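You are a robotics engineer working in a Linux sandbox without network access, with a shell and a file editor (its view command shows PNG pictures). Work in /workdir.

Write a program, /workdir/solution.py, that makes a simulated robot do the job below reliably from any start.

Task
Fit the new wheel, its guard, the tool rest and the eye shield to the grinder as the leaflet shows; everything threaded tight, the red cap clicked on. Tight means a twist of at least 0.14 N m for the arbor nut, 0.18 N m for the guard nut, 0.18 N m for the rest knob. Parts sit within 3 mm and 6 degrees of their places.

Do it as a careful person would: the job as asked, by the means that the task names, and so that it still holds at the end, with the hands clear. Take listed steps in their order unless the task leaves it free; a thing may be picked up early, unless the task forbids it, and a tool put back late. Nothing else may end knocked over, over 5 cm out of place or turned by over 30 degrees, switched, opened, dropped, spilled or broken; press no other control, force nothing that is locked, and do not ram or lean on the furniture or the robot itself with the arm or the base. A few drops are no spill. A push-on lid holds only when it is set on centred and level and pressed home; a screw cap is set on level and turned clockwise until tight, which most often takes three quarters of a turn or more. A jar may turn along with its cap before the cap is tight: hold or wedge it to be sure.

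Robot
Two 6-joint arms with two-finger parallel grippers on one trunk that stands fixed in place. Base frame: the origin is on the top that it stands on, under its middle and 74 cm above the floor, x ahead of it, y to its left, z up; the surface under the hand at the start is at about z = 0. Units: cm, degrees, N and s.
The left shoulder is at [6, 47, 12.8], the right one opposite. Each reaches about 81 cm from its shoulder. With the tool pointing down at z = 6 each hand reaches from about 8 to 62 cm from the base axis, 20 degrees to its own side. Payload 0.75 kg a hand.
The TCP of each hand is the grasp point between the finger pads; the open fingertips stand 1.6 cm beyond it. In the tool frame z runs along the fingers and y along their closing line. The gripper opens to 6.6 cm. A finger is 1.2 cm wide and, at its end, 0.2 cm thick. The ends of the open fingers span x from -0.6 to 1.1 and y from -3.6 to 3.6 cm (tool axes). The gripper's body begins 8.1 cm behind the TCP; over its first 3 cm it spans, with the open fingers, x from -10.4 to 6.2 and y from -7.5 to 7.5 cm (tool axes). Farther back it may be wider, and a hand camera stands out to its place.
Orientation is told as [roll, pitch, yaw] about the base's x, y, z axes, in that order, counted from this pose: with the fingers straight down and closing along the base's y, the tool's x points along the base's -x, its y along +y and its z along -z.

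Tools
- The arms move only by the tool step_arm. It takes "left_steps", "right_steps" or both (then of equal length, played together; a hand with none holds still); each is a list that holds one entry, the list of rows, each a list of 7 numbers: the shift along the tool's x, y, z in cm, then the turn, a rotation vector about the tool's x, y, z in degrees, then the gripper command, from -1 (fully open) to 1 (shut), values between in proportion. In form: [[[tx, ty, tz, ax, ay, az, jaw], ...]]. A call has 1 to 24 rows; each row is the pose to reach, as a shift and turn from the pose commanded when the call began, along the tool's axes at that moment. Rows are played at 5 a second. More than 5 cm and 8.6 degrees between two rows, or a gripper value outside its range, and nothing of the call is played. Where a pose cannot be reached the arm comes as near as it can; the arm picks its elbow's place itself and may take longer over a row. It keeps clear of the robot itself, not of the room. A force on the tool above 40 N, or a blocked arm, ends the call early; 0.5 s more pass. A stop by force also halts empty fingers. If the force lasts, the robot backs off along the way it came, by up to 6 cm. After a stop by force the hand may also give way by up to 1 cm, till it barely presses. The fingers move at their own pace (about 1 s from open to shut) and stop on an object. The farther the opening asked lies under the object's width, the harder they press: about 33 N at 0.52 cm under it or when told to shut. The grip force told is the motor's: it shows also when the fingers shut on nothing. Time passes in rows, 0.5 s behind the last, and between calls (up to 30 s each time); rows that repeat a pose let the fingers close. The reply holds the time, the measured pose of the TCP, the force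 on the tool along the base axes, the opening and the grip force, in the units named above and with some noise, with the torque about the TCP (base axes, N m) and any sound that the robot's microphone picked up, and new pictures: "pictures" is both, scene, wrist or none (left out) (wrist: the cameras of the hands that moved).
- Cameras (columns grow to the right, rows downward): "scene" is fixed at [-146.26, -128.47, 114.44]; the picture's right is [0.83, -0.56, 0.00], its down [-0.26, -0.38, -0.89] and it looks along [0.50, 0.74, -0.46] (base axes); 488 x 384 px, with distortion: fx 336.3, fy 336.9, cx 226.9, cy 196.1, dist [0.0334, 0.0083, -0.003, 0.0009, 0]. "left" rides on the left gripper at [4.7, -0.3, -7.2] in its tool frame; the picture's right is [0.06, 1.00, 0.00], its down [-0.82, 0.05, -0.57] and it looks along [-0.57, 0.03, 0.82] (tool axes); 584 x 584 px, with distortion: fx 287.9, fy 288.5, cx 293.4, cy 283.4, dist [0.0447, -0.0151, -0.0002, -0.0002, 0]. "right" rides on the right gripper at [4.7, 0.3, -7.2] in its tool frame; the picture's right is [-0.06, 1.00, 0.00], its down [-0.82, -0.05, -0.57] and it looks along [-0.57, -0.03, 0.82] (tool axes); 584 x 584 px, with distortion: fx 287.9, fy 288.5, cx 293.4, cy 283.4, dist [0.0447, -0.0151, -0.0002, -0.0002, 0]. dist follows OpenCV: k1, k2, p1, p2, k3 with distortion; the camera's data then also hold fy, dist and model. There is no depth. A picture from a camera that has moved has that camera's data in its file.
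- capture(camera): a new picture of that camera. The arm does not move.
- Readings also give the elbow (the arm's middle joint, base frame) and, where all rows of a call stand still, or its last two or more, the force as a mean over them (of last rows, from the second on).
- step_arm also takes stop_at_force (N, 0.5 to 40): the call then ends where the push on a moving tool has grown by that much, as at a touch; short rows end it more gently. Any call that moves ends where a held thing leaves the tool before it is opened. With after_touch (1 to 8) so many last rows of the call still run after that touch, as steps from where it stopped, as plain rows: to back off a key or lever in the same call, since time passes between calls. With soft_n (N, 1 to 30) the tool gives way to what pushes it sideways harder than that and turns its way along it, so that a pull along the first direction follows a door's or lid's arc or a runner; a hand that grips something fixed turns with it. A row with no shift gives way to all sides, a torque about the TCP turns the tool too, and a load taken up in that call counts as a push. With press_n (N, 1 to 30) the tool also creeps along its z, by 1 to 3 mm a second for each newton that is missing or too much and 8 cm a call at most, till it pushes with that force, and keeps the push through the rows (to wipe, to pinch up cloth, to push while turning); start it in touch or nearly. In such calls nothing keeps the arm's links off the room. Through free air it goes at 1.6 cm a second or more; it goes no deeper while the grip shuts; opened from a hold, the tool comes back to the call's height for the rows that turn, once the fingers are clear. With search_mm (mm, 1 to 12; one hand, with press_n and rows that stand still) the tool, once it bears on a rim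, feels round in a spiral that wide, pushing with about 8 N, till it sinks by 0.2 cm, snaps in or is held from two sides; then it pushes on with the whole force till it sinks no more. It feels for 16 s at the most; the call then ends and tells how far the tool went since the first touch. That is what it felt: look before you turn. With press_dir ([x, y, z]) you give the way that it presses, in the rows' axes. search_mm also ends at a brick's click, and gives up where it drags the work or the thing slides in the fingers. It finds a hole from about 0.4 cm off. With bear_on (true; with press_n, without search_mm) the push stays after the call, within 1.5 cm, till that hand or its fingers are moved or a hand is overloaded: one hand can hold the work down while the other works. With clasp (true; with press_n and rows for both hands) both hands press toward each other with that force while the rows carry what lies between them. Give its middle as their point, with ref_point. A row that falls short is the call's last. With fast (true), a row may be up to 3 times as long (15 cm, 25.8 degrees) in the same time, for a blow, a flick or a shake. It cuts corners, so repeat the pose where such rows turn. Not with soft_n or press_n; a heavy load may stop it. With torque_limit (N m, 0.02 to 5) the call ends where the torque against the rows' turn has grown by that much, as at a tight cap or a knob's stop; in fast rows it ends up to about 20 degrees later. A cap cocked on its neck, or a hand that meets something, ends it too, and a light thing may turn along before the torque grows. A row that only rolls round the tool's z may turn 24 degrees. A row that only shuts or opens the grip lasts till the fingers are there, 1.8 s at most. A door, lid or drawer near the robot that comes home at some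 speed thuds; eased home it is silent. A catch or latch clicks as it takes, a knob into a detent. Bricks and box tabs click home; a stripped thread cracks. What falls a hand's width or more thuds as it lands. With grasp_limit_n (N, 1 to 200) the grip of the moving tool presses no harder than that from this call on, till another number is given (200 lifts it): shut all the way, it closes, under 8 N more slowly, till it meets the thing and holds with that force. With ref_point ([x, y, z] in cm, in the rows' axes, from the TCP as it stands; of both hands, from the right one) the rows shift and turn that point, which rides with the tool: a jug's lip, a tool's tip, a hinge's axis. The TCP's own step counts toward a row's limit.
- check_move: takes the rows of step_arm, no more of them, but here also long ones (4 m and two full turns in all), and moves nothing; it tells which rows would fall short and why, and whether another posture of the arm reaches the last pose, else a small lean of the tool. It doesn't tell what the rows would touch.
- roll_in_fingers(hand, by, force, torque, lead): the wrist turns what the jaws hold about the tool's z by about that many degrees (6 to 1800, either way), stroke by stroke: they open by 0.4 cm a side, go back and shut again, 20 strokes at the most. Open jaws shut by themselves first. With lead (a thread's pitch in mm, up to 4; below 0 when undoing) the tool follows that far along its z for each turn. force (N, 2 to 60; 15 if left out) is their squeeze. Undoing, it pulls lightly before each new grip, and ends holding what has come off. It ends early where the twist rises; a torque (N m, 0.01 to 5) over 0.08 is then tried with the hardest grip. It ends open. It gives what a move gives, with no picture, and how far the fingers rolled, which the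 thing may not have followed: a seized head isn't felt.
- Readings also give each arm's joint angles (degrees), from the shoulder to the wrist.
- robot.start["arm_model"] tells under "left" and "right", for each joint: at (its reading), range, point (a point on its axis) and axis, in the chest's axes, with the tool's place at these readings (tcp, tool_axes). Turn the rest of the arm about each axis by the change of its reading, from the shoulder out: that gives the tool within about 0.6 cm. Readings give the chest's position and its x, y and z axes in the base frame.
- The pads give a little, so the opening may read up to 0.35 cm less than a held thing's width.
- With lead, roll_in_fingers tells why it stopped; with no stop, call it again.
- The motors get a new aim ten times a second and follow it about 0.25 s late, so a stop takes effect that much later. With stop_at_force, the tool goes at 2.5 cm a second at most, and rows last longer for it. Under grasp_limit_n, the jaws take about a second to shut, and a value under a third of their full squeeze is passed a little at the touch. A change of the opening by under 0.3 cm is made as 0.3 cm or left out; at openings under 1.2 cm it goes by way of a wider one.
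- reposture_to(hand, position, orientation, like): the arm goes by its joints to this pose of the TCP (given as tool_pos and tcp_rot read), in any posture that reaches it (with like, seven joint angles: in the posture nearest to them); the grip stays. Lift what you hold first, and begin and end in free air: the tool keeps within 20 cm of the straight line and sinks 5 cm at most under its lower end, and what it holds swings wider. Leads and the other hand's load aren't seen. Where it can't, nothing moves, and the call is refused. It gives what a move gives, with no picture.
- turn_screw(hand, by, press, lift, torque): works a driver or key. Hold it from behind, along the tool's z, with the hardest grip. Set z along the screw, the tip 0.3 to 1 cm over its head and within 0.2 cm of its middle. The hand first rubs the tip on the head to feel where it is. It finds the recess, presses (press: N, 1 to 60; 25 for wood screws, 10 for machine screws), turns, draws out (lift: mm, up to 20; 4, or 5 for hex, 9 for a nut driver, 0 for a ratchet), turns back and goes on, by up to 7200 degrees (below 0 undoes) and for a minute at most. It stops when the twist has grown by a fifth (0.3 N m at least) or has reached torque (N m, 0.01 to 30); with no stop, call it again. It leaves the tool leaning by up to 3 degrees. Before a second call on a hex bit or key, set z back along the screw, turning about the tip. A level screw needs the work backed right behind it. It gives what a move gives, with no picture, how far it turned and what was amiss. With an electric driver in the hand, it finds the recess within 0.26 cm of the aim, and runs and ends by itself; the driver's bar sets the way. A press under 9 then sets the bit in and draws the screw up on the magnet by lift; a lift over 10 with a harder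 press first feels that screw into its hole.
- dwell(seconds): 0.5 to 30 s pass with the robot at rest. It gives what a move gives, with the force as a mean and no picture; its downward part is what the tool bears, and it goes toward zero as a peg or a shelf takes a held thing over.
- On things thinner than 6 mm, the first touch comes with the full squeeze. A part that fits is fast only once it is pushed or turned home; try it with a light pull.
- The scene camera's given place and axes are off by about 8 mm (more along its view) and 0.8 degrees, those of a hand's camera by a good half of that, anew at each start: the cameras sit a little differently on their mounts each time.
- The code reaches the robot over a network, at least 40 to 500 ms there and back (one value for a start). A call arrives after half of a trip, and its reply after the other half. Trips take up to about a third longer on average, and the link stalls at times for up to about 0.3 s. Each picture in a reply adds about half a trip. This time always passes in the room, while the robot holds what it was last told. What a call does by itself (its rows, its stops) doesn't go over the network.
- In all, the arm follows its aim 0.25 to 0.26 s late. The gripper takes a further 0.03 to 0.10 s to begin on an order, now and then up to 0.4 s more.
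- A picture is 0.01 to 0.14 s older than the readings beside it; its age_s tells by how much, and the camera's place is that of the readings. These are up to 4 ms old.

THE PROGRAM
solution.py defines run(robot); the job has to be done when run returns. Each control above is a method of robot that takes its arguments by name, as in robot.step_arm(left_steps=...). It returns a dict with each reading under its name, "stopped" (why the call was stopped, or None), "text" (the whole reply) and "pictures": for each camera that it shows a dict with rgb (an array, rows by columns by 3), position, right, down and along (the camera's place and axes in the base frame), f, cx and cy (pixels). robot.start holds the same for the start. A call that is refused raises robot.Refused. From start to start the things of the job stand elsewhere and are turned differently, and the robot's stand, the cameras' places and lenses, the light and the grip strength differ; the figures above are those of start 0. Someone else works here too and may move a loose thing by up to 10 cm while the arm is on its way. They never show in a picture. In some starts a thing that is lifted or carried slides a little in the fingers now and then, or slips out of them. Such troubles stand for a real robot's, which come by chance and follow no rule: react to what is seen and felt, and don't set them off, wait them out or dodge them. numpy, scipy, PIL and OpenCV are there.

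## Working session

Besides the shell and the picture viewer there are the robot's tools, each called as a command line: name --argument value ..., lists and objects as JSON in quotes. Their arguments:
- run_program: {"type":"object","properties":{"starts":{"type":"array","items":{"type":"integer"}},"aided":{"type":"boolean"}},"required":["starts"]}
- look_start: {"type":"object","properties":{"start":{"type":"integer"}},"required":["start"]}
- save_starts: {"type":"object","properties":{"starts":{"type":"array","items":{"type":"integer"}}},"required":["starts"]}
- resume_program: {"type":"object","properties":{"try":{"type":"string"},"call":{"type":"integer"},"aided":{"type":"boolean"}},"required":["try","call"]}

Start 0 reads:
time: 0.0
left_tool_pos: [30.07, 47.01, 33.74]
left_tcp_rot: [0.2, 0.3, -0.2]
left_wrist_force: [0.2, -0.1, 1.3]
left_ft_torque: [-0.01, 0.03, 0.02]
left_gripper_width: 6.6
left_finger_force: 0.1
left_joint angles: [0.2, -18.6, 0.0, 87.9, -0.2, 111.0, -0.2]
left_elbow: [2.1, 47.0, 43.08]
right_tool_pos: [27.98, -21.8, 33.94]
right_tcp_rot: [-0.3, 0.2, 0.2]
right_wrist_force: [-0.3, 0.2, 0.3]
right_ft_torque: [-0.02, -0.02, -0.02]
right_gripper_width: 6.6
right_finger_force: 0.1
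right_joint angles: [48.9, -0.6, 0.0, 68.9, 0.0, 112.0, 48.7]
right_elbow: [9.7, -42.7, 42.89]
chest position: [0.0, 0.01, 12.81]
chest axes: [[1.0, 0.0004, 0.0], [-0.0004, 1.0, 0.0], [0.0, 0.0, 1.0]]
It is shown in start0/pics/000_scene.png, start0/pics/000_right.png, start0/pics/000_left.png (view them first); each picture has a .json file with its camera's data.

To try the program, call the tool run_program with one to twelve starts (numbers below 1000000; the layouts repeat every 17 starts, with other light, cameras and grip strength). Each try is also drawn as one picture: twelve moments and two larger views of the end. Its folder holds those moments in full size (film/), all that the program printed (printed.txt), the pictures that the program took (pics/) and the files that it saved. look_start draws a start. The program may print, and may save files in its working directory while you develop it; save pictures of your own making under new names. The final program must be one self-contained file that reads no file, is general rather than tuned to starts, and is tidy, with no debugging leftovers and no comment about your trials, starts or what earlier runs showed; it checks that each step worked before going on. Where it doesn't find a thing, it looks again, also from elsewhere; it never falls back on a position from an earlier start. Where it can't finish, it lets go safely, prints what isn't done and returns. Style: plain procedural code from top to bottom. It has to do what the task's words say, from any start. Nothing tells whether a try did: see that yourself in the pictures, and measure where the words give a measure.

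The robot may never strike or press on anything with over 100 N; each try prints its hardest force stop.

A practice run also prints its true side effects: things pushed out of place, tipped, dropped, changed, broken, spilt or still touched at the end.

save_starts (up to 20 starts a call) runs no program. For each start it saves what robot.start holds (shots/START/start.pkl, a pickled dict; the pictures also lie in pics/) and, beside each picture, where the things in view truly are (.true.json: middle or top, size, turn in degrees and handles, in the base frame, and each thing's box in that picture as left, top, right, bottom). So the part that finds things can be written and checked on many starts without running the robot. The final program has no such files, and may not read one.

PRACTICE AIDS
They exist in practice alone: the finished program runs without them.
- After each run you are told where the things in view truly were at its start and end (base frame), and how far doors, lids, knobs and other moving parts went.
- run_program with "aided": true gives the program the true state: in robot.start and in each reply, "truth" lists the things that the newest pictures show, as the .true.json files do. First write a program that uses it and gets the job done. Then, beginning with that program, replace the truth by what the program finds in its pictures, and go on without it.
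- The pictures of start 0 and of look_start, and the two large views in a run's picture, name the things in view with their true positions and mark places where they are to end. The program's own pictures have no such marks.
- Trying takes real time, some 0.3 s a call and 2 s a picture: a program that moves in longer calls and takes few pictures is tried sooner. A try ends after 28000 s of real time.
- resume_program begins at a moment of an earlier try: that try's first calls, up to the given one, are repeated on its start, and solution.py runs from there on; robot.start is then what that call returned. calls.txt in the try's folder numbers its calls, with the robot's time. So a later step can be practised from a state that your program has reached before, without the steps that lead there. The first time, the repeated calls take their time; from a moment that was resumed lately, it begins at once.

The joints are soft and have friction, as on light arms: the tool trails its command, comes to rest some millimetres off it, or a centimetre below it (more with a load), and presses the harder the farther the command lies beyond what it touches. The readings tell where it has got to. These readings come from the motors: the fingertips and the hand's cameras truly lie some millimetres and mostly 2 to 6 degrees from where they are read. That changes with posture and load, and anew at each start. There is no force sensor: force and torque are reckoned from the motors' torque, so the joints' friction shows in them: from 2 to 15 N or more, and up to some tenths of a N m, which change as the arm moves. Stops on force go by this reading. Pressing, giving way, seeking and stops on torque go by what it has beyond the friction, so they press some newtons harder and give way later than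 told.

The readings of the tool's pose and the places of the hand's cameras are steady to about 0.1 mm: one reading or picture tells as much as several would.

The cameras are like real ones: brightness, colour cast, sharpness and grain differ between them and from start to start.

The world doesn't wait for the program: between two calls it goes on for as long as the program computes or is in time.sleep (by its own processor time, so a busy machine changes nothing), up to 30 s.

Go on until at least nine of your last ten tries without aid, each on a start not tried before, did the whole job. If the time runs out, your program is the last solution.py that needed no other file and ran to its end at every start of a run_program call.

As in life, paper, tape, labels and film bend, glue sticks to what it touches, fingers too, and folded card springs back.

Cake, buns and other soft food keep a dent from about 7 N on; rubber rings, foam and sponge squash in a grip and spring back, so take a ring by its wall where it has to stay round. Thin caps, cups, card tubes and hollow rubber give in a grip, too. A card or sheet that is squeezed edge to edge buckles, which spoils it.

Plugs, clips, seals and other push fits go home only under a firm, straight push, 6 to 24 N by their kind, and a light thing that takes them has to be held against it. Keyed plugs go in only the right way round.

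```bash
cd /workdir; ls -laR . | head -50; nproc; free -g; python3 -c "import cv2, scipy, numpy; print(cv2.__version__, scipy.__version__, numpy.__version__)"; for f in start0/pics/*.json; do echo $f; cat $f; echo; done
```

```text
.:
total 16
drwxr-xr-x  4 agent agent 4096 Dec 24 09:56 .
drwxr-xr-x 22 root  root  4096 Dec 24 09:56 ..
drwxr-xr-x  2 agent agent 4096 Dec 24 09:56 pics
drwxr-xr-x  3 agent agent 4096 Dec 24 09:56 start0

./pics:
total 8
drwxr-xr-x 2 agent agent 4096 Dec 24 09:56 .
drwxr-xr-x 4 agent agent 4096 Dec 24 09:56 ..

./start0:
total 12
drwxr-xr-x 3 agent agent 4096 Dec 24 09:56 .
drwxr-xr-x 4 agent agent 4096 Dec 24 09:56 ..
drwxr-xr-x 2 agent agent 4096 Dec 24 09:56 pics

./start0/pics:
total 1224
drwxr-xr-x 2 agent agent   4096 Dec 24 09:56 .
drwxr-xr-x 3 agent agent   4096 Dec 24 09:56 ..
-rw-r--r-- 1 agent agent    275 Jan  1  1970 000_left.json
-rw-r--r-- 1 agent agent 460220 Jan  1  1970 000_left.png
-rw-r--r-- 1 agent agent    277 Jan  1  1970 000_right.json
-rw-r--r-- 1 agent agent 487697 Jan  1  1970 000_right.png
-rw-r--r-- 1 agent agent    276 Jan  1  1970 000_scene.json
-rw-r--r-- 1 agent agent 277395 Jan  1  1970 000_scene.png
2
               total        used        free      shared  buff/cache   available
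Mem:               3           0           3           0           0           3
Swap:              0           0           0
4.12.0 1.16.1 2.3.5
start0/pics/000_left.json
{"position": [25.21, 46.62, 40.98], "right": [-0.0569, 0.9984, 0.0034], "down": [0.8196, 0.0448, 0.5712], "along": [0.5701, 0.0353, -0.8208], "f": 287.9, "cx": 293.4, "cy": 283.4, "fy": 288.5, "dist": [0.0447, -0.0151, -0.0002, -0.0002, 0], "model": "radial", "age_s": 0.019}
start0/pics/000_right.json
{"position": [23.29, -21.51, 41.12], "right": [0.0569, 0.9984, -0.005], "down": [0.8187, -0.0438, 0.5727], "along": [0.5715, -0.0366, -0.8198], "f": 287.9, "cx": 293.4, "cy": 283.4, "fy": 288.5, "dist": [0.0447, -0.0151, -0.0002, -0.0002, 0], "model": "radial", "age_s": 0.043}
start0/pics/000_scene.json
{"position": [-146.26, -128.47, 114.44], "right": [0.8298, -0.5581, 0.0], "down": [-0.2564, -0.3812, -0.8882], "along": [0.4957, 0.737, -0.4594], "f": 336.3, "cx": 226.9, "cy": 196.1, "fy": 336.9, "dist": [0.0334, 0.0083, -0.003, 0.0009, 0], "model": "radial", "age_s": 0.079}
```

View /workdir/start0/pics/000_scene.png

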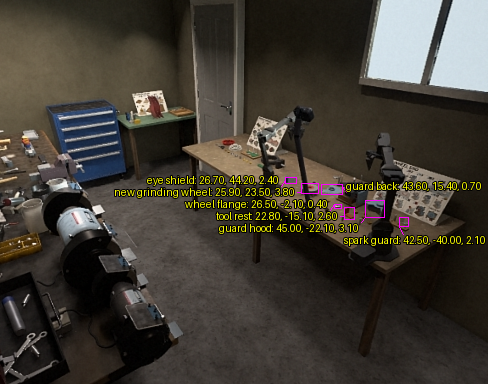

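View /workdir/start0/pics/000_right.png

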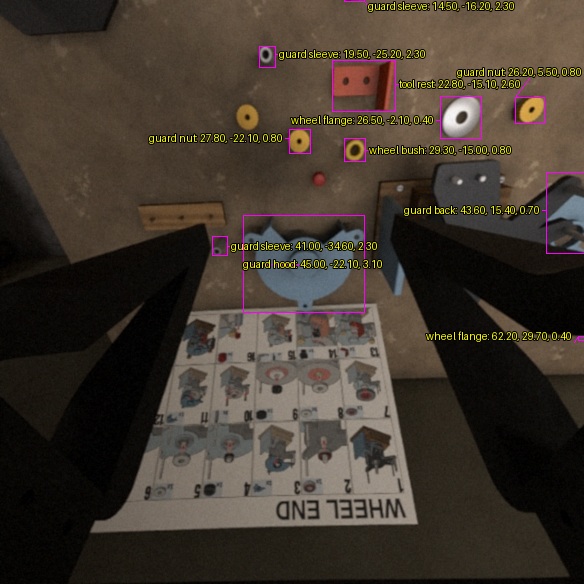

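View /workdir/start0/pics/000_left.png

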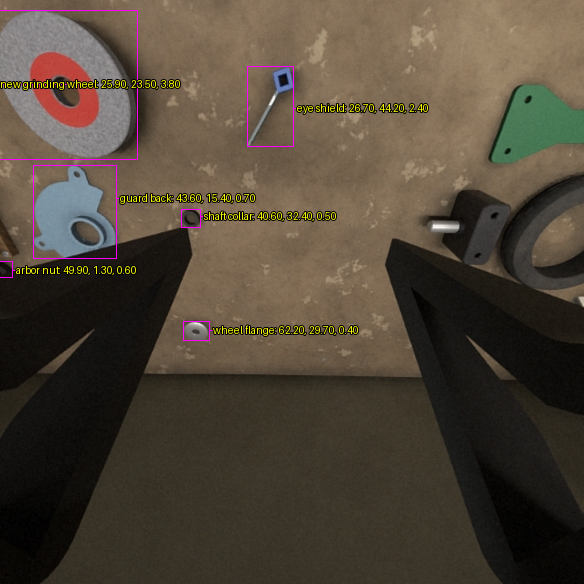

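save_starts --starts '[0,1,2,3,4,5,6,7,8,9,10,11,12,13,14,15,16]'

```text
shots/0: start.pkl, pics/000_scene.true.json, pics/000_right.true.json, pics/000_left.true.json
shots/1: start.pkl, pics/000_scene.true.json, pics/000_right.true.json, pics/000_left.true.json
shots/2: start.pkl, pics/000_scene.true.json, pics/000_right.true.json, pics/000_left.true.json
shots/3: start.pkl, pics/000_scene.true.json, pics/000_right.true.json, pics/000_left.true.json
shots/4: start.pkl, pics/000_scene.true.json, pics/000_right.true.json, pics/000_left.true.json
shots/5: start.pkl, pics/000_scene.true.json, pics/000_right.true.json, pics/000_left.true.json
shots/6: start.pkl, pics/000_scene.true.json, pics/000_right.true.json, pics/000_left.true.json
shots/7: start.pkl, pics/000_scene.true.json, pics/000_right.true.json, pics/000_left.true.json
shots/8: start.pkl, pics/000_scene.true.json, pics/000_right.true.json, pics/000_left.true.json
shots/9: start.pkl, pics/000_scene.true.json, pics/000_right.true.json, pics/000_left.true.json
shots/10: start.pkl, pics/000_scene.true.json, pics/000_right.true.json, pics/000_left.true.json
shots/11: start.pkl, pics/000_scene.true.json, pics/000_right.true.json, pics/000_left.true.json
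shots/12: start.pkl, pics/000_scene.true.json, pics/000_right.true.json, pics/000_left.true.json
shots/13: start.pkl, pics/000_scene.true.json, pics/000_right.true.json, pics/000_left.true.json
shots/14: start.pkl, pics/000_scene.true.json, pics/000_right.true.json, pics/000_left.true.json
shots/15: start.pkl, pics/000_scene.true.json, pics/000_right.true.json, pics/000_left.true.json
shots/16: start.pkl, pics/000_scene.true.json, pics/000_right.true.json, pics/000_left.true.json
```

look_start --start 1

```text
time: 0.0
left_tool_pos: [30.01, 46.98, 32.6]
left_tcp_rot: [0.1, 0.4, 0.1]
left_wrist_force: [-0.3, -0.1, -0.1]
left_ft_torque: [0.01, 0.01, -0.05]
left_gripper_width: 6.6
left_finger_force: 0.1
left_joint angles: [0.1, -19.3, 0.0, 90.9, -0.1, 108.9, 0.1]
left_elbow: [1.71, 47.0, 43.09]
right_tool_pos: [32.61, -48.15, 30.14]
right_tcp_rot: [-0.1, 0.4, 0.0]
right_wrist_force: [0.3, -0.5, 0.4]
right_ft_torque: [0.04, 0.0, 0.01]
right_gripper_width: 6.6
right_finger_force: 0.1
right_joint angles: [-2.4, -15.8, 0.0, 92.6, -0.2, 103.6, -2.4]
right_elbow: [3.6, -46.89, 43.3]
chest position: [-0.0, 0.02, 12.79]
chest axes: [[1.0, 0.0004, 0.0], [-0.0004, 1.0, 0.0], [0.0, 0.0, 1.0]]
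pictures: runs/002_start1/pics/000_scene.png, runs/002_start1/pics/000_right.png, runs/002_start1/pics/000_left.png
```

```bash
cd /workdir; ls shots/0 shots/0/pics; for f in shots/0/pics/*.true.json; do echo $f; cat $f; echo; done; python3 -c "
import pickle
d=pickle.load(open('shots/0/start.pkl','rb'))
for k,v in d.items():
    if k=='pictures':
        for c,p in v.items(): print(c,{a:(b if a!='rgb' else b.shape) for a,b in p.items()})
    else: print(k,':',v)
"
```

```text
shots/0:
pics
start.pkl

shots/0/pics:
000_left.json
000_left.png
000_left.true.json
000_right.json
000_right.png
000_right.true.json
000_scene.json
000_scene.png
000_scene.true.json
shots/0/pics/000_left.true.json
{"time_s": 0.0, "things": [{"name": "guard back", "centre": [43.6, 15.4, 0.7], "size": [16.9, 14.6, 1.3], "yaw": -164.0, "tilt": 0, "foot_top_z": [0.0, 1.3], "box": [33, 165, 116, 258]}, {"name": "shaft collar", "centre": [40.6, 32.4, 0.5], "size": [2.5, 2.5, 1.0], "yaw": -14.0, "tilt": 0, "foot_top_z": [0.0, 1.0], "box": [181, 209, 200, 227]}, {"name": "wheel flange", "centre": [62.2, 29.7, 0.4], "size": [4.4, 4.4, 0.8], "yaw": -133.0, "tilt": 0, "foot_top_z": [0.0, 0.8], "box": [183, 321, 209, 340]}, {"name": "wheel flange", "centre": [26.5, -2.1, 0.4], "size": [4.4, 4.4, 0.8], "yaw": -116.0, "tilt": 0, "foot_top_z": [0.0, 0.8]}, {"name": "wheel bush", "centre": [29.3, -15.0, 0.8], "size": [2.5, 2.5, 1.6], "yaw": 111.0, "tilt": 0, "foot_top_z": [0.0, 1.6]}, {"name": "new grinding wheel", "centre": [25.9, 23.5, 3.8], "size": [12.5, 12.5, 1.6], "yaw": -127.0, "tilt": 0, "foot_top_z": [3.0, 4.6], "box": [-4, 10, 137, 159]}, {"name": "guard sleeve", "centre": [14.5, -16.2, 2.3], "size": [1.3, 1.3, 4.5], "yaw": -147.0, "tilt": 0, "foot_top_z": [0.0, 4.5]}, {"name": "guard sleeve", "centre":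 [41.0, -34.6, 2.3], "size": [1.3, 1.3, 4.5], "yaw": 60.0, "tilt": 0, "foot_top_z": [0.0, 4.5]}, {"name": "guard sleeve", "centre": [19.5, -25.2, 2.3], "size": [1.3, 1.3, 4.5], "yaw": -26.0, "tilt": 0, "foot_top_z": [0.0, 4.5]}, {"name": "guard hood", "centre": [45.0, -22.1, 3.1], "size": [16.9, 14.6, 6.1], "yaw": -91.0, "tilt": 0, "foot_top_z": [0.0, 6.1]}, {"name": "tool rest", "centre": [22.8, -15.1, 2.6], "size": [5.7, 4.3, 5.2], "yaw": -92.0, "tilt": 0, "foot_top_z": [0.0, 5.2]}, {"name": "spark guard", "centre": [42.5, -40.0, 2.1], "size": [3.6, 3.6, 4.2], "yaw": 72.0, "tilt": 0, "foot_top_z": [0.0, 4.2]}, {"name": "eye shield", "centre": [26.7, 44.2, 2.4], "size": [5.6, 6.5, 4.8], "yaw": 16.0, "tilt": 0, "foot_top_z": [0.0, 4.8], "box": [247, 66, 293, 146]}, {"name": "arbor nut", "centre": [49.9, 1.3, 0.6], "size": [3.0, 3.0, 1.2], "yaw": -168.0, "tilt": 0, "foot_top_z": [0.0, 1.2], "box": [-8, 261, 12, 277]}, {"name": "guard nut", "centre": [27.8, -22.1, 0.8], "size": [2.6, 2.6, 1.6], "yaw": 156.0, "tilt": 0, "foot_top_z": [0.0, 1.6]}, {"name": "guard nut", "centre": [26.2, 5.5, 0.8], "size": [2.6, 2.6, 1.6], "yaw": -110.0, "tilt": 0, "foot_top_z": [0.0, 1.6]}]}
shots/0/pics/000_right.true.json
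{"time_s": 0.0, "things": [{"name": "guard back", "centre": [43.6, 15.4, 0.7], "size": [16.9, 14.6, 1.3], "yaw": -164.0, "tilt": 0, "foot_top_z": [0.0, 1.3], "box": [546, 172, 595, 253]}, {"name": "shaft collar", "centre": [40.6, 32.4, 0.5], "size": [2.5, 2.5, 1.0], "yaw": -14.0, "tilt": 0, "foot_top_z": [0.0, 1.0]}, {"name": "wheel flange", "centre": [62.2, 29.7, 0.4], "size": [4.4, 4.4, 0.8], "yaw": -133.0, "tilt": 0, "foot_top_z": [0.0, 0.8], "box": [578, 336, 595, 340]}, {"name": "wheel flange", "centre": [26.5, -2.1, 0.4], "size": [4.4, 4.4, 0.8], "yaw": -116.0, "tilt": 0, "foot_top_z": [0.0, 0.8], "box": [440, 96, 481, 138]}, {"name": "wheel bush", "centre": [29.3, -15.0, 0.8], "size": [2.5, 2.5, 1.6], "yaw": 111.0, "tilt": 0, "foot_top_z": [0.0, 1.6], "box": [344, 138, 365, 161]}, {"name": "new grinding wheel", "centre": [25.9, 23.5, 3.8], "size": [12.5, 12.5, 1.6], "yaw": -127.0, "tilt": 0, "foot_top_z": [3.0, 4.6]}, {"name": "guard sleeve", "centre": [14.5, -16.2, 2.3], "size": [1.3, 1.3, 4.5], "yaw": -147.0, "tilt": 0, "foot_top_z": [0.0, 4.5], "box": [344, -19, 364, 1]}, {"name": "guard sleeve", "centre": [41.0, -34.6, 2.3], "size": [1.3, 1.3, 4.5], "yaw": 60.0, "tilt": 0, "foot_top_z": [0.0, 4.5], "box": [212, 236, 227, 255]}, {"name": "guard sleeve", "centre": [19.5, -25.2, 2.3], "size": [1.3, 1.3, 4.5], "yaw": -26.0, "tilt": 0, "foot_top_z": [0.0, 4.5], "box": [259, 46, 275, 67]}, {"name": "guard hood", "centre": [45.0, -22.1, 3.1], "size": [16.9, 14.6, 6.1], "yaw": -91.0, "tilt": 0, "foot_top_z": [0.0, 6.1], "box": [243, 215, 364, 312]}, {"name": "tool rest", "centre": [22.8, -15.1, 2.6], "size": [5.7, 4.3, 5.2], "yaw": -92.0, "tilt": 0, "foot_top_z": [0.0, 5.2], "box": [332, 60, 395, 111]}, {"name": "spark guard", "centre": [42.5, -40.0, 2.1], "size": [3.6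, 3.6, 4.2], "yaw": 72.0, "tilt": 0, "foot_top_z": [0.0, 4.2]}, {"name": "eye shield", "centre": [26.7, 44.2, 2.4], "size": [5.6, 6.5, 4.8], "yaw": 16.0, "tilt": 0, "foot_top_z": [0.0, 4.8]}, {"name": "arbor nut", "centre": [49.9, 1.3, 0.6], "size": [3.0, 3.0, 1.2], "yaw": -168.0, "tilt": 0, "foot_top_z": [0.0, 1.2]}, {"name": "guard nut", "centre": [27.8, -22.1, 0.8], "size": [2.6, 2.6, 1.6], "yaw": 156.0, "tilt": 0, "foot_top_z": [0.0, 1.6], "box": [289, 129, 310, 153]}, {"name": "guard nut", "centre": [26.2, 5.5, 0.8], "size": [2.6, 2.6, 1.6], "yaw": -110.0, "tilt": 0, "foot_top_z": [0.0, 1.6], "box": [515, 97, 544, 123]}]}
shots/0/pics/000_scene.true.json
{"time_s": 0.0, "things": [{"name": "guard back", "centre": [43.6, 15.4, 0.7], "size": [16.9, 14.6, 1.3], "yaw": -164.0, "tilt": 0, "foot_top_z": [0.0, 1.3], "box": [321, 184, 342, 194]}, {"name": "shaft collar", "centre": [40.6, 32.4, 0.5], "size": [2.5, 2.5, 1.0], "yaw": -14.0, "tilt": 0, "foot_top_z": [0.0, 1.0]}, {"name": "wheel flange", "centre": [62.2, 29.7, 0.4], "size": [4.4, 4.4, 0.8], "yaw": -133.0, "tilt": 0, "foot_top_z": [0.0, 0.8]}, {"name": "wheel flange", "centre": [26.5, -2.1, 0.4], "size": [4.4, 4.4, 0.8], "yaw": -116.0, "tilt": 0, "foot_top_z": [0.0, 0.8], "box": [334, 204, 341, 208]}, {"name": "wheel bush", "centre": [29.3, -15.0, 0.8], "size": [2.5, 2.5, 1.6], "yaw": 111.0, "tilt": 0, "foot_top_z": [0.0, 1.6]}, {"name": "new grinding wheel", "centre": [25.9, 23.5, 3.8], "size": [12.5, 12.5, 1.6], "yaw": -127.0, "tilt": 0, "foot_top_z": [3.0, 4.6], "box": [301, 183, 318, 193]}, {"name": "guard sleeve", "centre": [14.5, -16.2, 2.3], "size": [1.3, 1.3, 4.5], "yaw": -147.0, "tilt": 0, "foot_top_z": [0.0, 4.5]}, {"name": "guard sleeve", "centre": [41.0, -34.6, 2.3], "size": [1.3, 1.3, 4.5], "yaw": 60.0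, "tilt": 0, "foot_top_z": [0.0, 4.5]}, {"name": "guard sleeve", "centre": [19.5, -25.2, 2.3], "size": [1.3, 1.3, 4.5], "yaw": -26.0, "tilt": 0, "foot_top_z": [0.0, 4.5]}, {"name": "guard hood", "centre": [45.0, -22.1, 3.1], "size": [16.9, 14.6, 6.1], "yaw": -91.0, "tilt": 0, "foot_top_z": [0.0, 6.1], "box": [365, 200, 384, 217]}, {"name": "tool rest", "centre": [22.8, -15.1, 2.6], "size": [5.7, 4.3, 5.2], "yaw": -92.0, "tilt": 0, "foot_top_z": [0.0, 5.2], "box": [344, 207, 354, 219]}, {"name": "spark guard", "centre": [42.5, -40.0, 2.1], "size": [3.6, 3.6, 4.2], "yaw": 72.0, "tilt": 0, "foot_top_z": [0.0, 4.2], "box": [399, 217, 408, 226]}, {"name": "eye shield", "centre": [26.7, 44.2, 2.4], "size": [5.6, 6.5, 4.8], "yaw": 16.0, "tilt": 0, "foot_top_z": [0.0, 4.8], "box": [285, 177, 296, 183]}, {"name": "arbor nut", "centre": [49.9, 1.3, 0.6], "size": [3.0, 3.0, 1.2], "yaw": -168.0, "tilt": 0, "foot_top_z": [0.0, 1.2]}, {"name": "guard nut", "centre": [27.8, -22.1, 0.8], "size": [2.6, 2.6, 1.6], "yaw": 156.0, "tilt": 0, "foot_top_z": [0.0, 1.6]}, {"name": "guard nut", "centre": [26.2, 5.5, 0.8], "size": [2.6, 2.6, 1.6], "yaw": -110.0, "tilt": 0, "foot_top_z": [0.0, 1.6]}]}
stopped : None
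text : time: 0.0
left_tool_pos: [30.07, 47.01, 33.74]
left_tcp_rot: [0.2, 0.3, -0.2]
left_wrist_force: [0.2, -0.1, 1.3]
left_ft_torque: [-0.01, 0.03, 0.02]
left_gripper_width: 6.6
left_finger_force: 0.1
left_joint angles: [0.2, -18.6, 0.0, 87.9, -0.2, 111.0, -0.2]
left_elbow: [2.1, 47.0, 43.08]
right_tool_pos: [27.98, -21.8, 33.94]
right_tcp_rot: [-0.3, 0.2, 0.2]
right_wrist_force: [-0.3, 0.2, 0.3]
right_ft_torque: [-0.02, -0.02, -0.02]
right_gripper_width: 6.6
right_finger_force: 0.1
right_joint angles: [48.9, -0.6, 0.0, 68.9, 0.0, 112.0, 48.7]
right_elbow: [9.7, -42.7, 42.89]
chest position: [0.0, 0.01, 12.81]
chest axes: [[1.0, 0.0004, 0.0], [-0.0004, 1.0, 0.0], [0.0, 0.0, 1.0]]
time : 0.0
left_tool_pos : [30.07, 47.01, 33.74]
left_tcp_rot : [0.2, 0.3, -0.2]
left_wrist_force : [0.2, -0.1, 1.3]
left_ft_torque : [-0.01, 0.03, 0.02]
left_gripper_width : 6.6
left_finger_force : 0.1
left_joint angles : [0.2, -18.6, 0.0, 87.9, -0.2, 111.0, -0.2]
left_elbow : [2.1, 47.0, 43.08]
right_tool_pos : [27.98, -21.8, 33.94]
right_tcp_rot : [-0.3, 0.2, 0.2]
right_wrist_force : [-0.3, 0.2, 0.3]
right_ft_torque : [-0.02, -0.02, -0.02]
right_gripper_width : 6.6
right_finger_force : 0.1
right_joint angles : [48.9, -0.6, 0.0, 68.9, 0.0, 112.0, 48.7]
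right_elbow : [9.7, -42.7, 42.89]
chest position : [0.0, 0.01, 12.81]
chest axes : [[1.0, 0.0004, 0.0], [-0.0004, 1.0, 0.0], [0.0, 0.0, 1.0]]
scene {'position': array([-146.26, -128.47,  114.44]), 'right': array([ 0.8298, -0.5581,  0.    ]), 'down': array([-0.2564, -0.3812, -0.8882]), 'along': array([ 0.4957,  0.737 , -0.4594]), 'f': 336.3, 'cx': 226.9, 'cy': 196.1, 'fy': 336.9, 'dist': array([ 0.0334,  0.0083, -0.003 ,  0.0009,  0.    ]), 'model': 'radial', 'age_s': 0.079, 'rgb': (384, 488, 3)}
right {'position': array([ 23.29, -21.51,  41.12]), 'right': array([ 0.0569,  0.9984, -0.005 ]), 'down': array([ 0.8187, -0.0438,  0.5727]), 'along': array([ 0.5715, -0.0366, -0.8198]), 'f': 287.9, 'cx': 293.4, 'cy': 283.4, 'fy': 288.5, 'dist': array([ 0.0447, -0.0151, -0.0002, -0.0002,  0.    ]), 'model': 'radial', 'age_s': 0.043, 'rgb': (584, 584, 3)}
left {'position': array([25.21, 46.62, 40.98]), 'right': array([-0.0569,  0.9984,  0.0034]), 'down': array([0.8196, 0.0448, 0.5712]), 'along': array([ 0.5701,  0.0353, -0.8208]), 'f': 287.9, 'cx': 293.4, 'cy': 283.4, 'fy': 288.5, 'dist': array([ 0.0447, -0.0151, -0.0002, -0.0002,  0.    ]), 'model': 'radial', 'age_s': 0.019, 'rgb': (584, 584, 3)}
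arm_model : {'left': {'at': [0.16, -18.55, 0.0, 87.92, -0.16, 110.99, -0.16], 'range': [[-175.0, 175.0], [-104.0, 70.0], [0.0, 0.0], [2.0, 178.0], [-175.0, 175.0], [-105.0, 126.0], [-175.0, 175.0]], 'point': [[6.0, 47.0, -4.8], [6.0, 47.0, 0.0], [6.0, 47.0, 0.0], [2.1, 47.01, 30.34], [20.82, 46.96, 37.39], [30.18, 46.93, 40.91], [30.11, 46.96, 30.43]], 'axis': [[0.0, 0.0, -1.0], [0.0027, 1.0, 0.0], [0.0, 0.0, 0.0], [0.0027, 1.0, 0.0], [-0.9359, 0.0025, -0.3523], [0.0017, 1.0, 0.0027], [0.0063, -0.0027, 1.0]], 'slides': [False, False, False, False, False, False, False], 'tcp': [30.06, 46.99, 20.93], 'tool_axes': [[-1.0, 0.0037, 0.0055], [0.0037, 1.0, 0.0026], [-0.0055, 0.0027, -1.0]]}, 'right': {'at': [48.88, -0.58, 0.0, 68.94, 0.03, 112.04, 48.71], 'range': [[-175.0, 175.0], [-104.0, 70.0], [0.0, 0.0], [2.0, 178.0], [-175.0, 175.0], [-105.0, 126.0], [-175.0, 175.0]], 'point': [[6.0, -47.0, -4.8], [6.0, -47.0, 0.0], [6.0, -47.0, 0.0], [9.71, -42.74, 30.06], [21.94, -28.74, 37.44], [28.05, -21.74, 41.13], [28.0, -21.79, 30.65]], 'axis': [[0.0, 0.0, 1.0], [-0.7534, 0.6576, 0.0], [0.0, 0.0, 0.0], [-0.7534, 0.6576, 0.0], [0.6113, 0.7003, 0.3688], [-0.7535, 0.6575, 0.0005], [-0.0049, -0.0049, -1.0]], 'slides': [False, False, False, False, False, False, False], 'tcp': [27.96, -21.84, 21.15], 'tool_axes': [[-1.0, -0.0024, 0.0041], [-0.0024, 1.0, -0.0049], [-0.0041, -0.0049, -1.0]]}}
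```

View /workdir/runs/002_start1/pics/000_right.png

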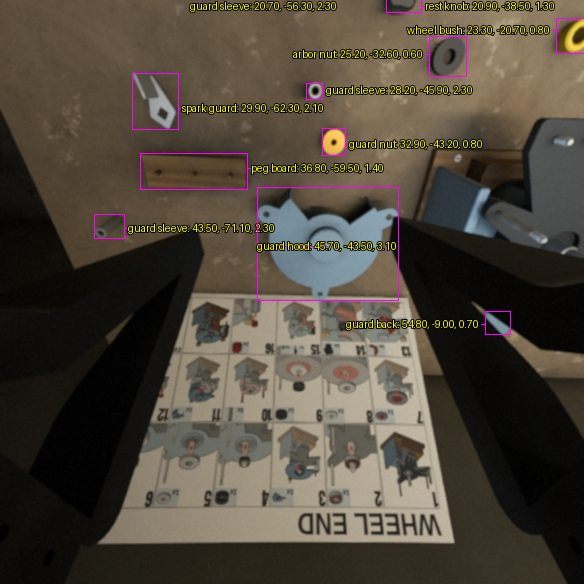

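View /workdir/runs/002_start1/pics/000_left.png

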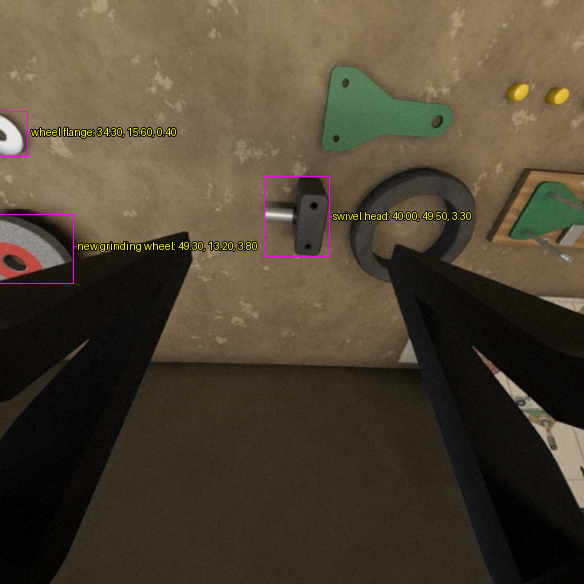

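View /workdir/runs/002_start1/pics/000_scene.png

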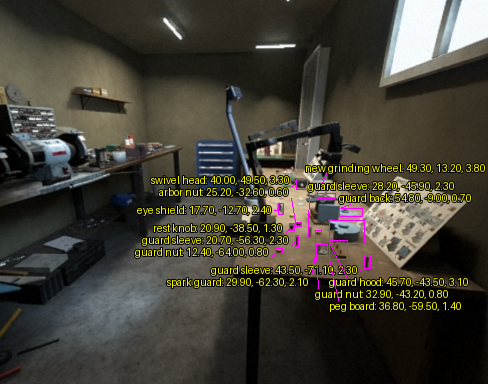

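```bash
cd /workdir; python3 -c "
import json,pickle
for s in range(17):
    t=json.load(open(f'shots/{s}/pics/000_scene.true.json'))
    d=pickle.load(open(f'shots/{s}/start.pkl','rb'))
    print('START',s,d['left_tool_pos'],d['right_tool_pos'],d['chest position'], 'scene',d['pictures']['scene']['position'], d['pictures']['scene']['rgb'].shape, d['pictures']['left']['rgb'].shape, d['pictures']['left']['f'])
    if s<5:
      for th in t['things']:
        print('   ',th['name'],th['centre'],th['size'],th['yaw'],th['tilt'],{k:v for k,v in th.items() if k not in ('name','centre','size','yaw','tilt','foot_top_z','box')})
"
```

```text
START 0 [30.07, 47.01, 33.74] [27.98, -21.8, 33.94] [0.0, 0.01, 12.81] scene [-146.26 -128.47  114.44] (384, 488, 3) (584, 584, 3) 287.9
    guard back [43.6, 15.4, 0.7] [16.9, 14.6, 1.3] -164.0 0 {}
    shaft collar [40.6, 32.4, 0.5] [2.5, 2.5, 1.0] -14.0 0 {}
    wheel flange [62.2, 29.7, 0.4] [4.4, 4.4, 0.8] -133.0 0 {}
    wheel flange [26.5, -2.1, 0.4] [4.4, 4.4, 0.8] -116.0 0 {}
    wheel bush [29.3, -15.0, 0.8] [2.5, 2.5, 1.6] 111.0 0 {}
    new grinding wheel [25.9, 23.5, 3.8] [12.5, 12.5, 1.6] -127.0 0 {}
    guard sleeve [14.5, -16.2, 2.3] [1.3, 1.3, 4.5] -147.0 0 {}
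    guard sleeve [41.0, -34.6, 2.3] [1.3, 1.3, 4.5] 60.0 0 {}
    guard sleeve [19.5, -25.2, 2.3] [1.3, 1.3, 4.5] -26.0 0 {}
    guard hood [45.0, -22.1, 3.1] [16.9, 14.6, 6.1] -91.0 0 {}
    tool rest [22.8, -15.1, 2.6] [5.7, 4.3, 5.2] -92.0 0 {}
    spark guard [42.5, -40.0, 2.1] [3.6, 3.6, 4.2] 72.0 0 {}
    eye shield [26.7, 44.2, 2.4] [5.6, 6.5, 4.8] 16.0 0 {}
    arbor nut [49.9, 1.3, 0.6] [3.0, 3.0, 1.2] -168.0 0 {}
    guard nut [27.8, -22.1, 0.8] [2.6, 2.6, 1.6] 156.0 0 {}
    guard nut [26.2, 5.5, 0.8] [2.6, 2.6, 1.6] -110.0 0 {}
START 1 [30.01, 46.98, 32.6] [32.61, -48.15, 30.14] [-0.0, 0.02, 12.79] scene [   1.21 -158.87   51.05] (384, 488, 3) (584, 584, 3) 287.9
    guard back [54.8, -9.0, 0.7] [16.9, 14.6, 1.3] 126.0 0 {}
    wheel flange [34.3, 15.6, 0.4] [4.4, 4.4, 0.8] -145.0 0 {}
    wheel bush [23.3, -20.7, 0.8] [2.5, 2.5, 1.6] 78.0 0 {}
    new grinding wheel [49.3, 13.2, 3.8] [12.5, 12.5, 1.6] -113.0 0 {}
    guard sleeve [43.5, -71.1, 2.3] [1.3, 1.3, 4.5] -9.0 0 {}
    guard sleeve [20.7, -56.3, 2.3] [1.3, 1.3, 4.5] -179.0 0 {}
    guard sleeve [28.2, -45.9, 2.3] [1.3, 1.3, 4.5] 173.0 0 {}
    guard hood [45.7, -43.5, 3.1] [16.9, 14.6, 6.1] -90.0 0 {}
    spark guard [29.9, -62.3, 2.1] [3.6, 3.6, 4.2] 146.0 0 {}
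    eye shield [17.7, -12.7, 2.4] [5.6, 6.5, 4.8] -26.0 0 {}
    arbor nut [25.2, -32.6, 0.6] [3.0, 3.0, 1.2] -69.0 0 {}
    guard nut [32.9, -43.2, 0.8] [2.6, 2.6, 1.6] -89.0 0 {}
    guard nut [12.4, -64.0, 0.8] [2.6, 2.6, 1.6] 16.0 0 {}
    rest knob [20.9, -38.5, 1.3] [3.0, 3.0, 2.5] 129.0 0 {}
    swivel head [40.0, 49.5, 3.3] [7.5, 8.1, 6.6] -90.0 0 {}
    peg board [36.8, -59.5, 1.4] [12.0, 3.6, 2.8] -90.0 0 {}
START 2 [31.06, 17.21, 32.1] [27.74, -8.62, 29.92] [0.01, 0.02, 12.82] scene [-168.24  166.12  134.07] (384, 488, 3) (584, 584, 3) 287.9
    motor bearing [22.1, 38.1, 0.6] [3.5, 3.5, 1.1] 21.0 0 {}
    guard back [38.2, 23.5, 0.7] [16.9, 14.6, 1.3] -90.0 0 {}
    wheel flange [46.1, 50.4, 0.4] [4.4, 4.4, 0.8] 73.0 0 {}
    wheel flange [20.8, 23.0, 0.4] [4.4, 4.4, 0.8] -117.0 0 {}
    wheel bush [44.4, 7.9, 0.8] [2.5, 2.5, 1.6] 132.0 0 {}
    new grinding wheel [32.1, 39.4, 3.8] [12.5, 12.5, 1.6] -79.0 0 {}
    guard sleeve [29.9, -26.6, 2.3] [1.3, 1.3, 4.5] -136.0 0 {}
    guard sleeve [22.4, -40.4, 2.3] [1.3, 1.3, 4.5] 14.0 0 {}
    guard sleeve [14.4, -26.1, 2.3] [1.3, 1.3, 4.5] -155.0 0 {}
    guard hood [36.7, -15.2, 3.1] [16.9, 14.6, 6.1] -92.0 0 {}
    tool rest [41.5, -41.2, 2.6] [5.7, 4.3, 5.2] -93.0 0 {}
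    spark guard [20.6, 0.9, 2.1] [3.6, 3.6, 4.2] -15.0 0 {}
    eye shield [56.4, 27.2, 2.4] [5.6, 6.5, 4.8] 17.0 0 {}
    arbor nut [50.6, 6.0, 0.6] [3.0, 3.0, 1.2] -43.0 0 {}
    guard nut [16.7, 12.3, 0.8] [2.6, 2.6, 1.6] 46.0 0 {}
    guard nut [25.1, -6.0, 0.8] [2.6, 2.6, 1.6] 72.0 0 {}
START 3 [30.02, 47.02, 32.59] [29.2, -44.52, 32.49] [-0.02, -0.0, 12.8] scene [-123.05  179.9   136.22] (384, 488, 3) (584, 584, 3) 287.9
    motor bearing [16.4, 9.9, 0.6] [3.5, 3.5, 1.1] -94.0 0 {}
    guard back [40.7, 17.5, 0.7] [16.9, 14.6, 1.3] -125.0 0 {}
    wheel flange [23.7, 16.8, 0.4] [4.4, 4.4, 0.8] 15.0 0 {}
    wheel flange [4.1, 15.4, 0.4] [4.4, 4.4, 0.8] 25.0 0 {}
    new grinding wheel [52.1, 36.1, 3.8] [12.5, 12.5, 1.6] -102.0 0 {}
    guard sleeve [23.7, -36.9, 2.3] [1.3, 1.3, 4.5] 81.0 0 {}
    guard sleeve [39.4, -45.9, 3.5] [1.3, 1.3, 4.5] 52.0 0 {}
    guard sleeve [33.9, -48.0, 2.3] [1.3, 1.3, 4.5] -64.0 0 {}
    guard hood [44.9, -23.0, 3.1] [16.9, 14.6, 6.1] -89.0 0 {}
    tool rest [25.7, -21.7, 2.6] [5.7, 4.3, 5.2] 107.0 0 {}
    spark guard [27.4, -51.9, 2.1] [3.6, 3.6, 4.2] -154.0 0 {}
    eye shield [20.8, 33.0, 2.4] [5.6, 6.5, 4.8] 31.0 0 {}
    guard nut [30.7, -13.6, 0.8] [2.6, 2.6, 1.6] -11.0 0 {}
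    guard nut [31.8, -32.3, 0.8] [2.6, 2.6, 1.6] -54.0 0 {}
    guard nut [51.1, -37.3, 0.8] [2.6, 2.6, 1.6] 163.0 0 {}
    peg board [40.4, -40.6, 1.4] [12.0, 3.6, 2.8] -109.0 0 {}
START 4 [29.99, 47.05, 32.65] [30.02, -41.5, 35.97] [0.01, 0.0, 12.79] scene [-94.51  81.44 143.94] (384, 488, 3) (584, 584, 3) 287.9
    motor bearing [15.1, -3.0, 0.6] [3.5, 3.5, 1.1] 95.0 0 {}
    guard back [55.5, 17.5, 0.7] [16.9, 14.6, 1.3] -82.0 0 {}
    shaft collar [27.2, -19.0, 0.5] [2.5, 2.5, 1.0] 71.0 0 {}
    wheel flange [37.2, 8.8, 0.4] [4.4, 4.4, 0.8] 42.0 0 {}
    wheel flange [29.3, 5.2, 0.4] [4.4, 4.4, 0.8] -18.0 0 {}
    new grinding wheel [33.4, 25.6, 3.8] [12.5, 12.5, 1.6] -57.0 0 {}
    guard sleeve [32.5, -17.2, 2.3] [1.3, 1.3, 4.5] 92.0 0 {}
    guard sleeve [39.8, -50.4, 2.3] [1.3, 1.3, 4.5] 16.0 0 {}
    guard sleeve [35.7, -22.1, 2.3] [1.3, 1.3, 4.5] -134.0 0 {}
    guard hood [45.7, -23.5, 3.1] [16.9, 14.6, 6.1] -90.0 0 {}
    tool rest [25.9, -27.6, 2.6] [5.7, 4.3, 5.2] 23.0 0 {}
    spark guard [28.9, -11.7, 2.1] [3.6, 3.6, 4.2] -118.0 0 {}
    eye shield [8.2, 26.7, 2.4] [5.6, 6.5, 4.8] 125.0 0 {}
    arbor nut [20.7, 19.1, 0.6] [3.0, 3.0, 1.2] -70.0 0 {}
    guard nut [47.1, -35.4, 0.8] [2.6, 2.6, 1.6] -138.0 0 {}
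    post cap [34.3, -18.7, 0.7] [1.7, 1.7, 1.4] -4.0 0 {}
START 5 [26.67, 11.55, 29.91] [26.35, -12.09, 29.96] [-0.02, -0.01, 12.79] scene [ -71.13 -105.16  130.29] (384, 488, 3) (584, 584, 3) 287.9
START 6 [28.59, 5.19, 29.87] [30.04, -46.95, 32.58] [-0.0, -0.02, 12.8] scene [-111.78  112.15  111.42] (384, 488, 3) (584, 584, 3) 287.9
START 7 [30.03, 47.02, 32.59] [35.38, -33.31, 30.08] [-0.0, -0.0, 12.81] scene [ -40.73 -129.82  104.68] (384, 488, 3) (584, 584, 3) 287.9
START 8 [30.07, 46.99, 32.6] [32.2, -26.8, 30.02] [-0.01, -0.01, 12.81] scene [-67.79  98.74 138.06] (384, 488, 3) (584, 584, 3) 287.9
START 9 [27.69, 8.71, 29.91] [25.99, -12.83, 30.06] [-0.0, 0.02, 12.81] scene [-26.17 -91.19 145.28] (384, 488, 3) (584, 584, 3) 287.9
START 10 [28.46, 5.92, 29.93] [27.95, -21.8, 30.08] [0.0, 0.01, 12.79] scene [-165.32 -150.18  142.51] (384, 488, 3) (584, 584, 3) 287.9
START 11 [30.01, 47.0, 32.6] [31.94, -33.91, 30.12] [-0.01, -0.0, 12.81] scene [ -47.44 -106.62  138.82] (384, 488, 3) (584, 584, 3) 287.9
START 12 [30.05, 47.0, 32.55] [28.92, -20.5, 32.57] [-0.01, -0.01, 12.8] scene [-142.77  134.48  123.99] (384, 488, 3) (584, 584, 3) 287.9
START 13 [28.12, 7.29, 29.91] [27.61, -22.24, 32.61] [-0.01, 0.01, 12.79] scene [ -27.57 -105.54  133.47] (384, 488, 3) (584, 584, 3) 287.9
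START 14 [28.33, 6.2, 29.94] [30.77, -17.7, 30.01] [-0.02, 0.0, 12.81] scene [-116.86  101.2   111.71] (384, 488, 3) (584, 584, 3) 287.9
START 15 [30.02, 47.0, 32.65] [31.7, -27.42, 30.11] [-0.0, -0.03, 12.8] scene [-107.33 -153.63  119.15] (384, 488, 3) (584, 584, 3) 287.9
START 16 [28.48, 5.91, 29.84] [30.35, -18.24, 30.03] [-0.01, -0.0, 12.81] scene [-101.78 -127.07   97.05] (384, 488, 3) (584, 584, 3) 287.9
```

```bash
cd /workdir; python3 -c "
import cv2,numpy as np
rows=[]
for cam in ['right','left']:
  ims=[cv2.resize(cv2.imread(f'shots/{s}/pics/000_{cam}.png')[:440],(438,330),interpolation=cv2.INTER_AREA) for s in range(17)]
  for i,im in enumerate(ims): cv2.putText(im,str(i),(5,25),0,0.9,(0,255,255),2)
  ims+= [np.zeros_like(ims[0])]*3
  cv2.imwrite(f'/tmp/m_{cam}.png',np.vstack([np.hstack(ims[i*4:i*4+4]) for i in range(5)]))
"
```

```text
(no output)
```

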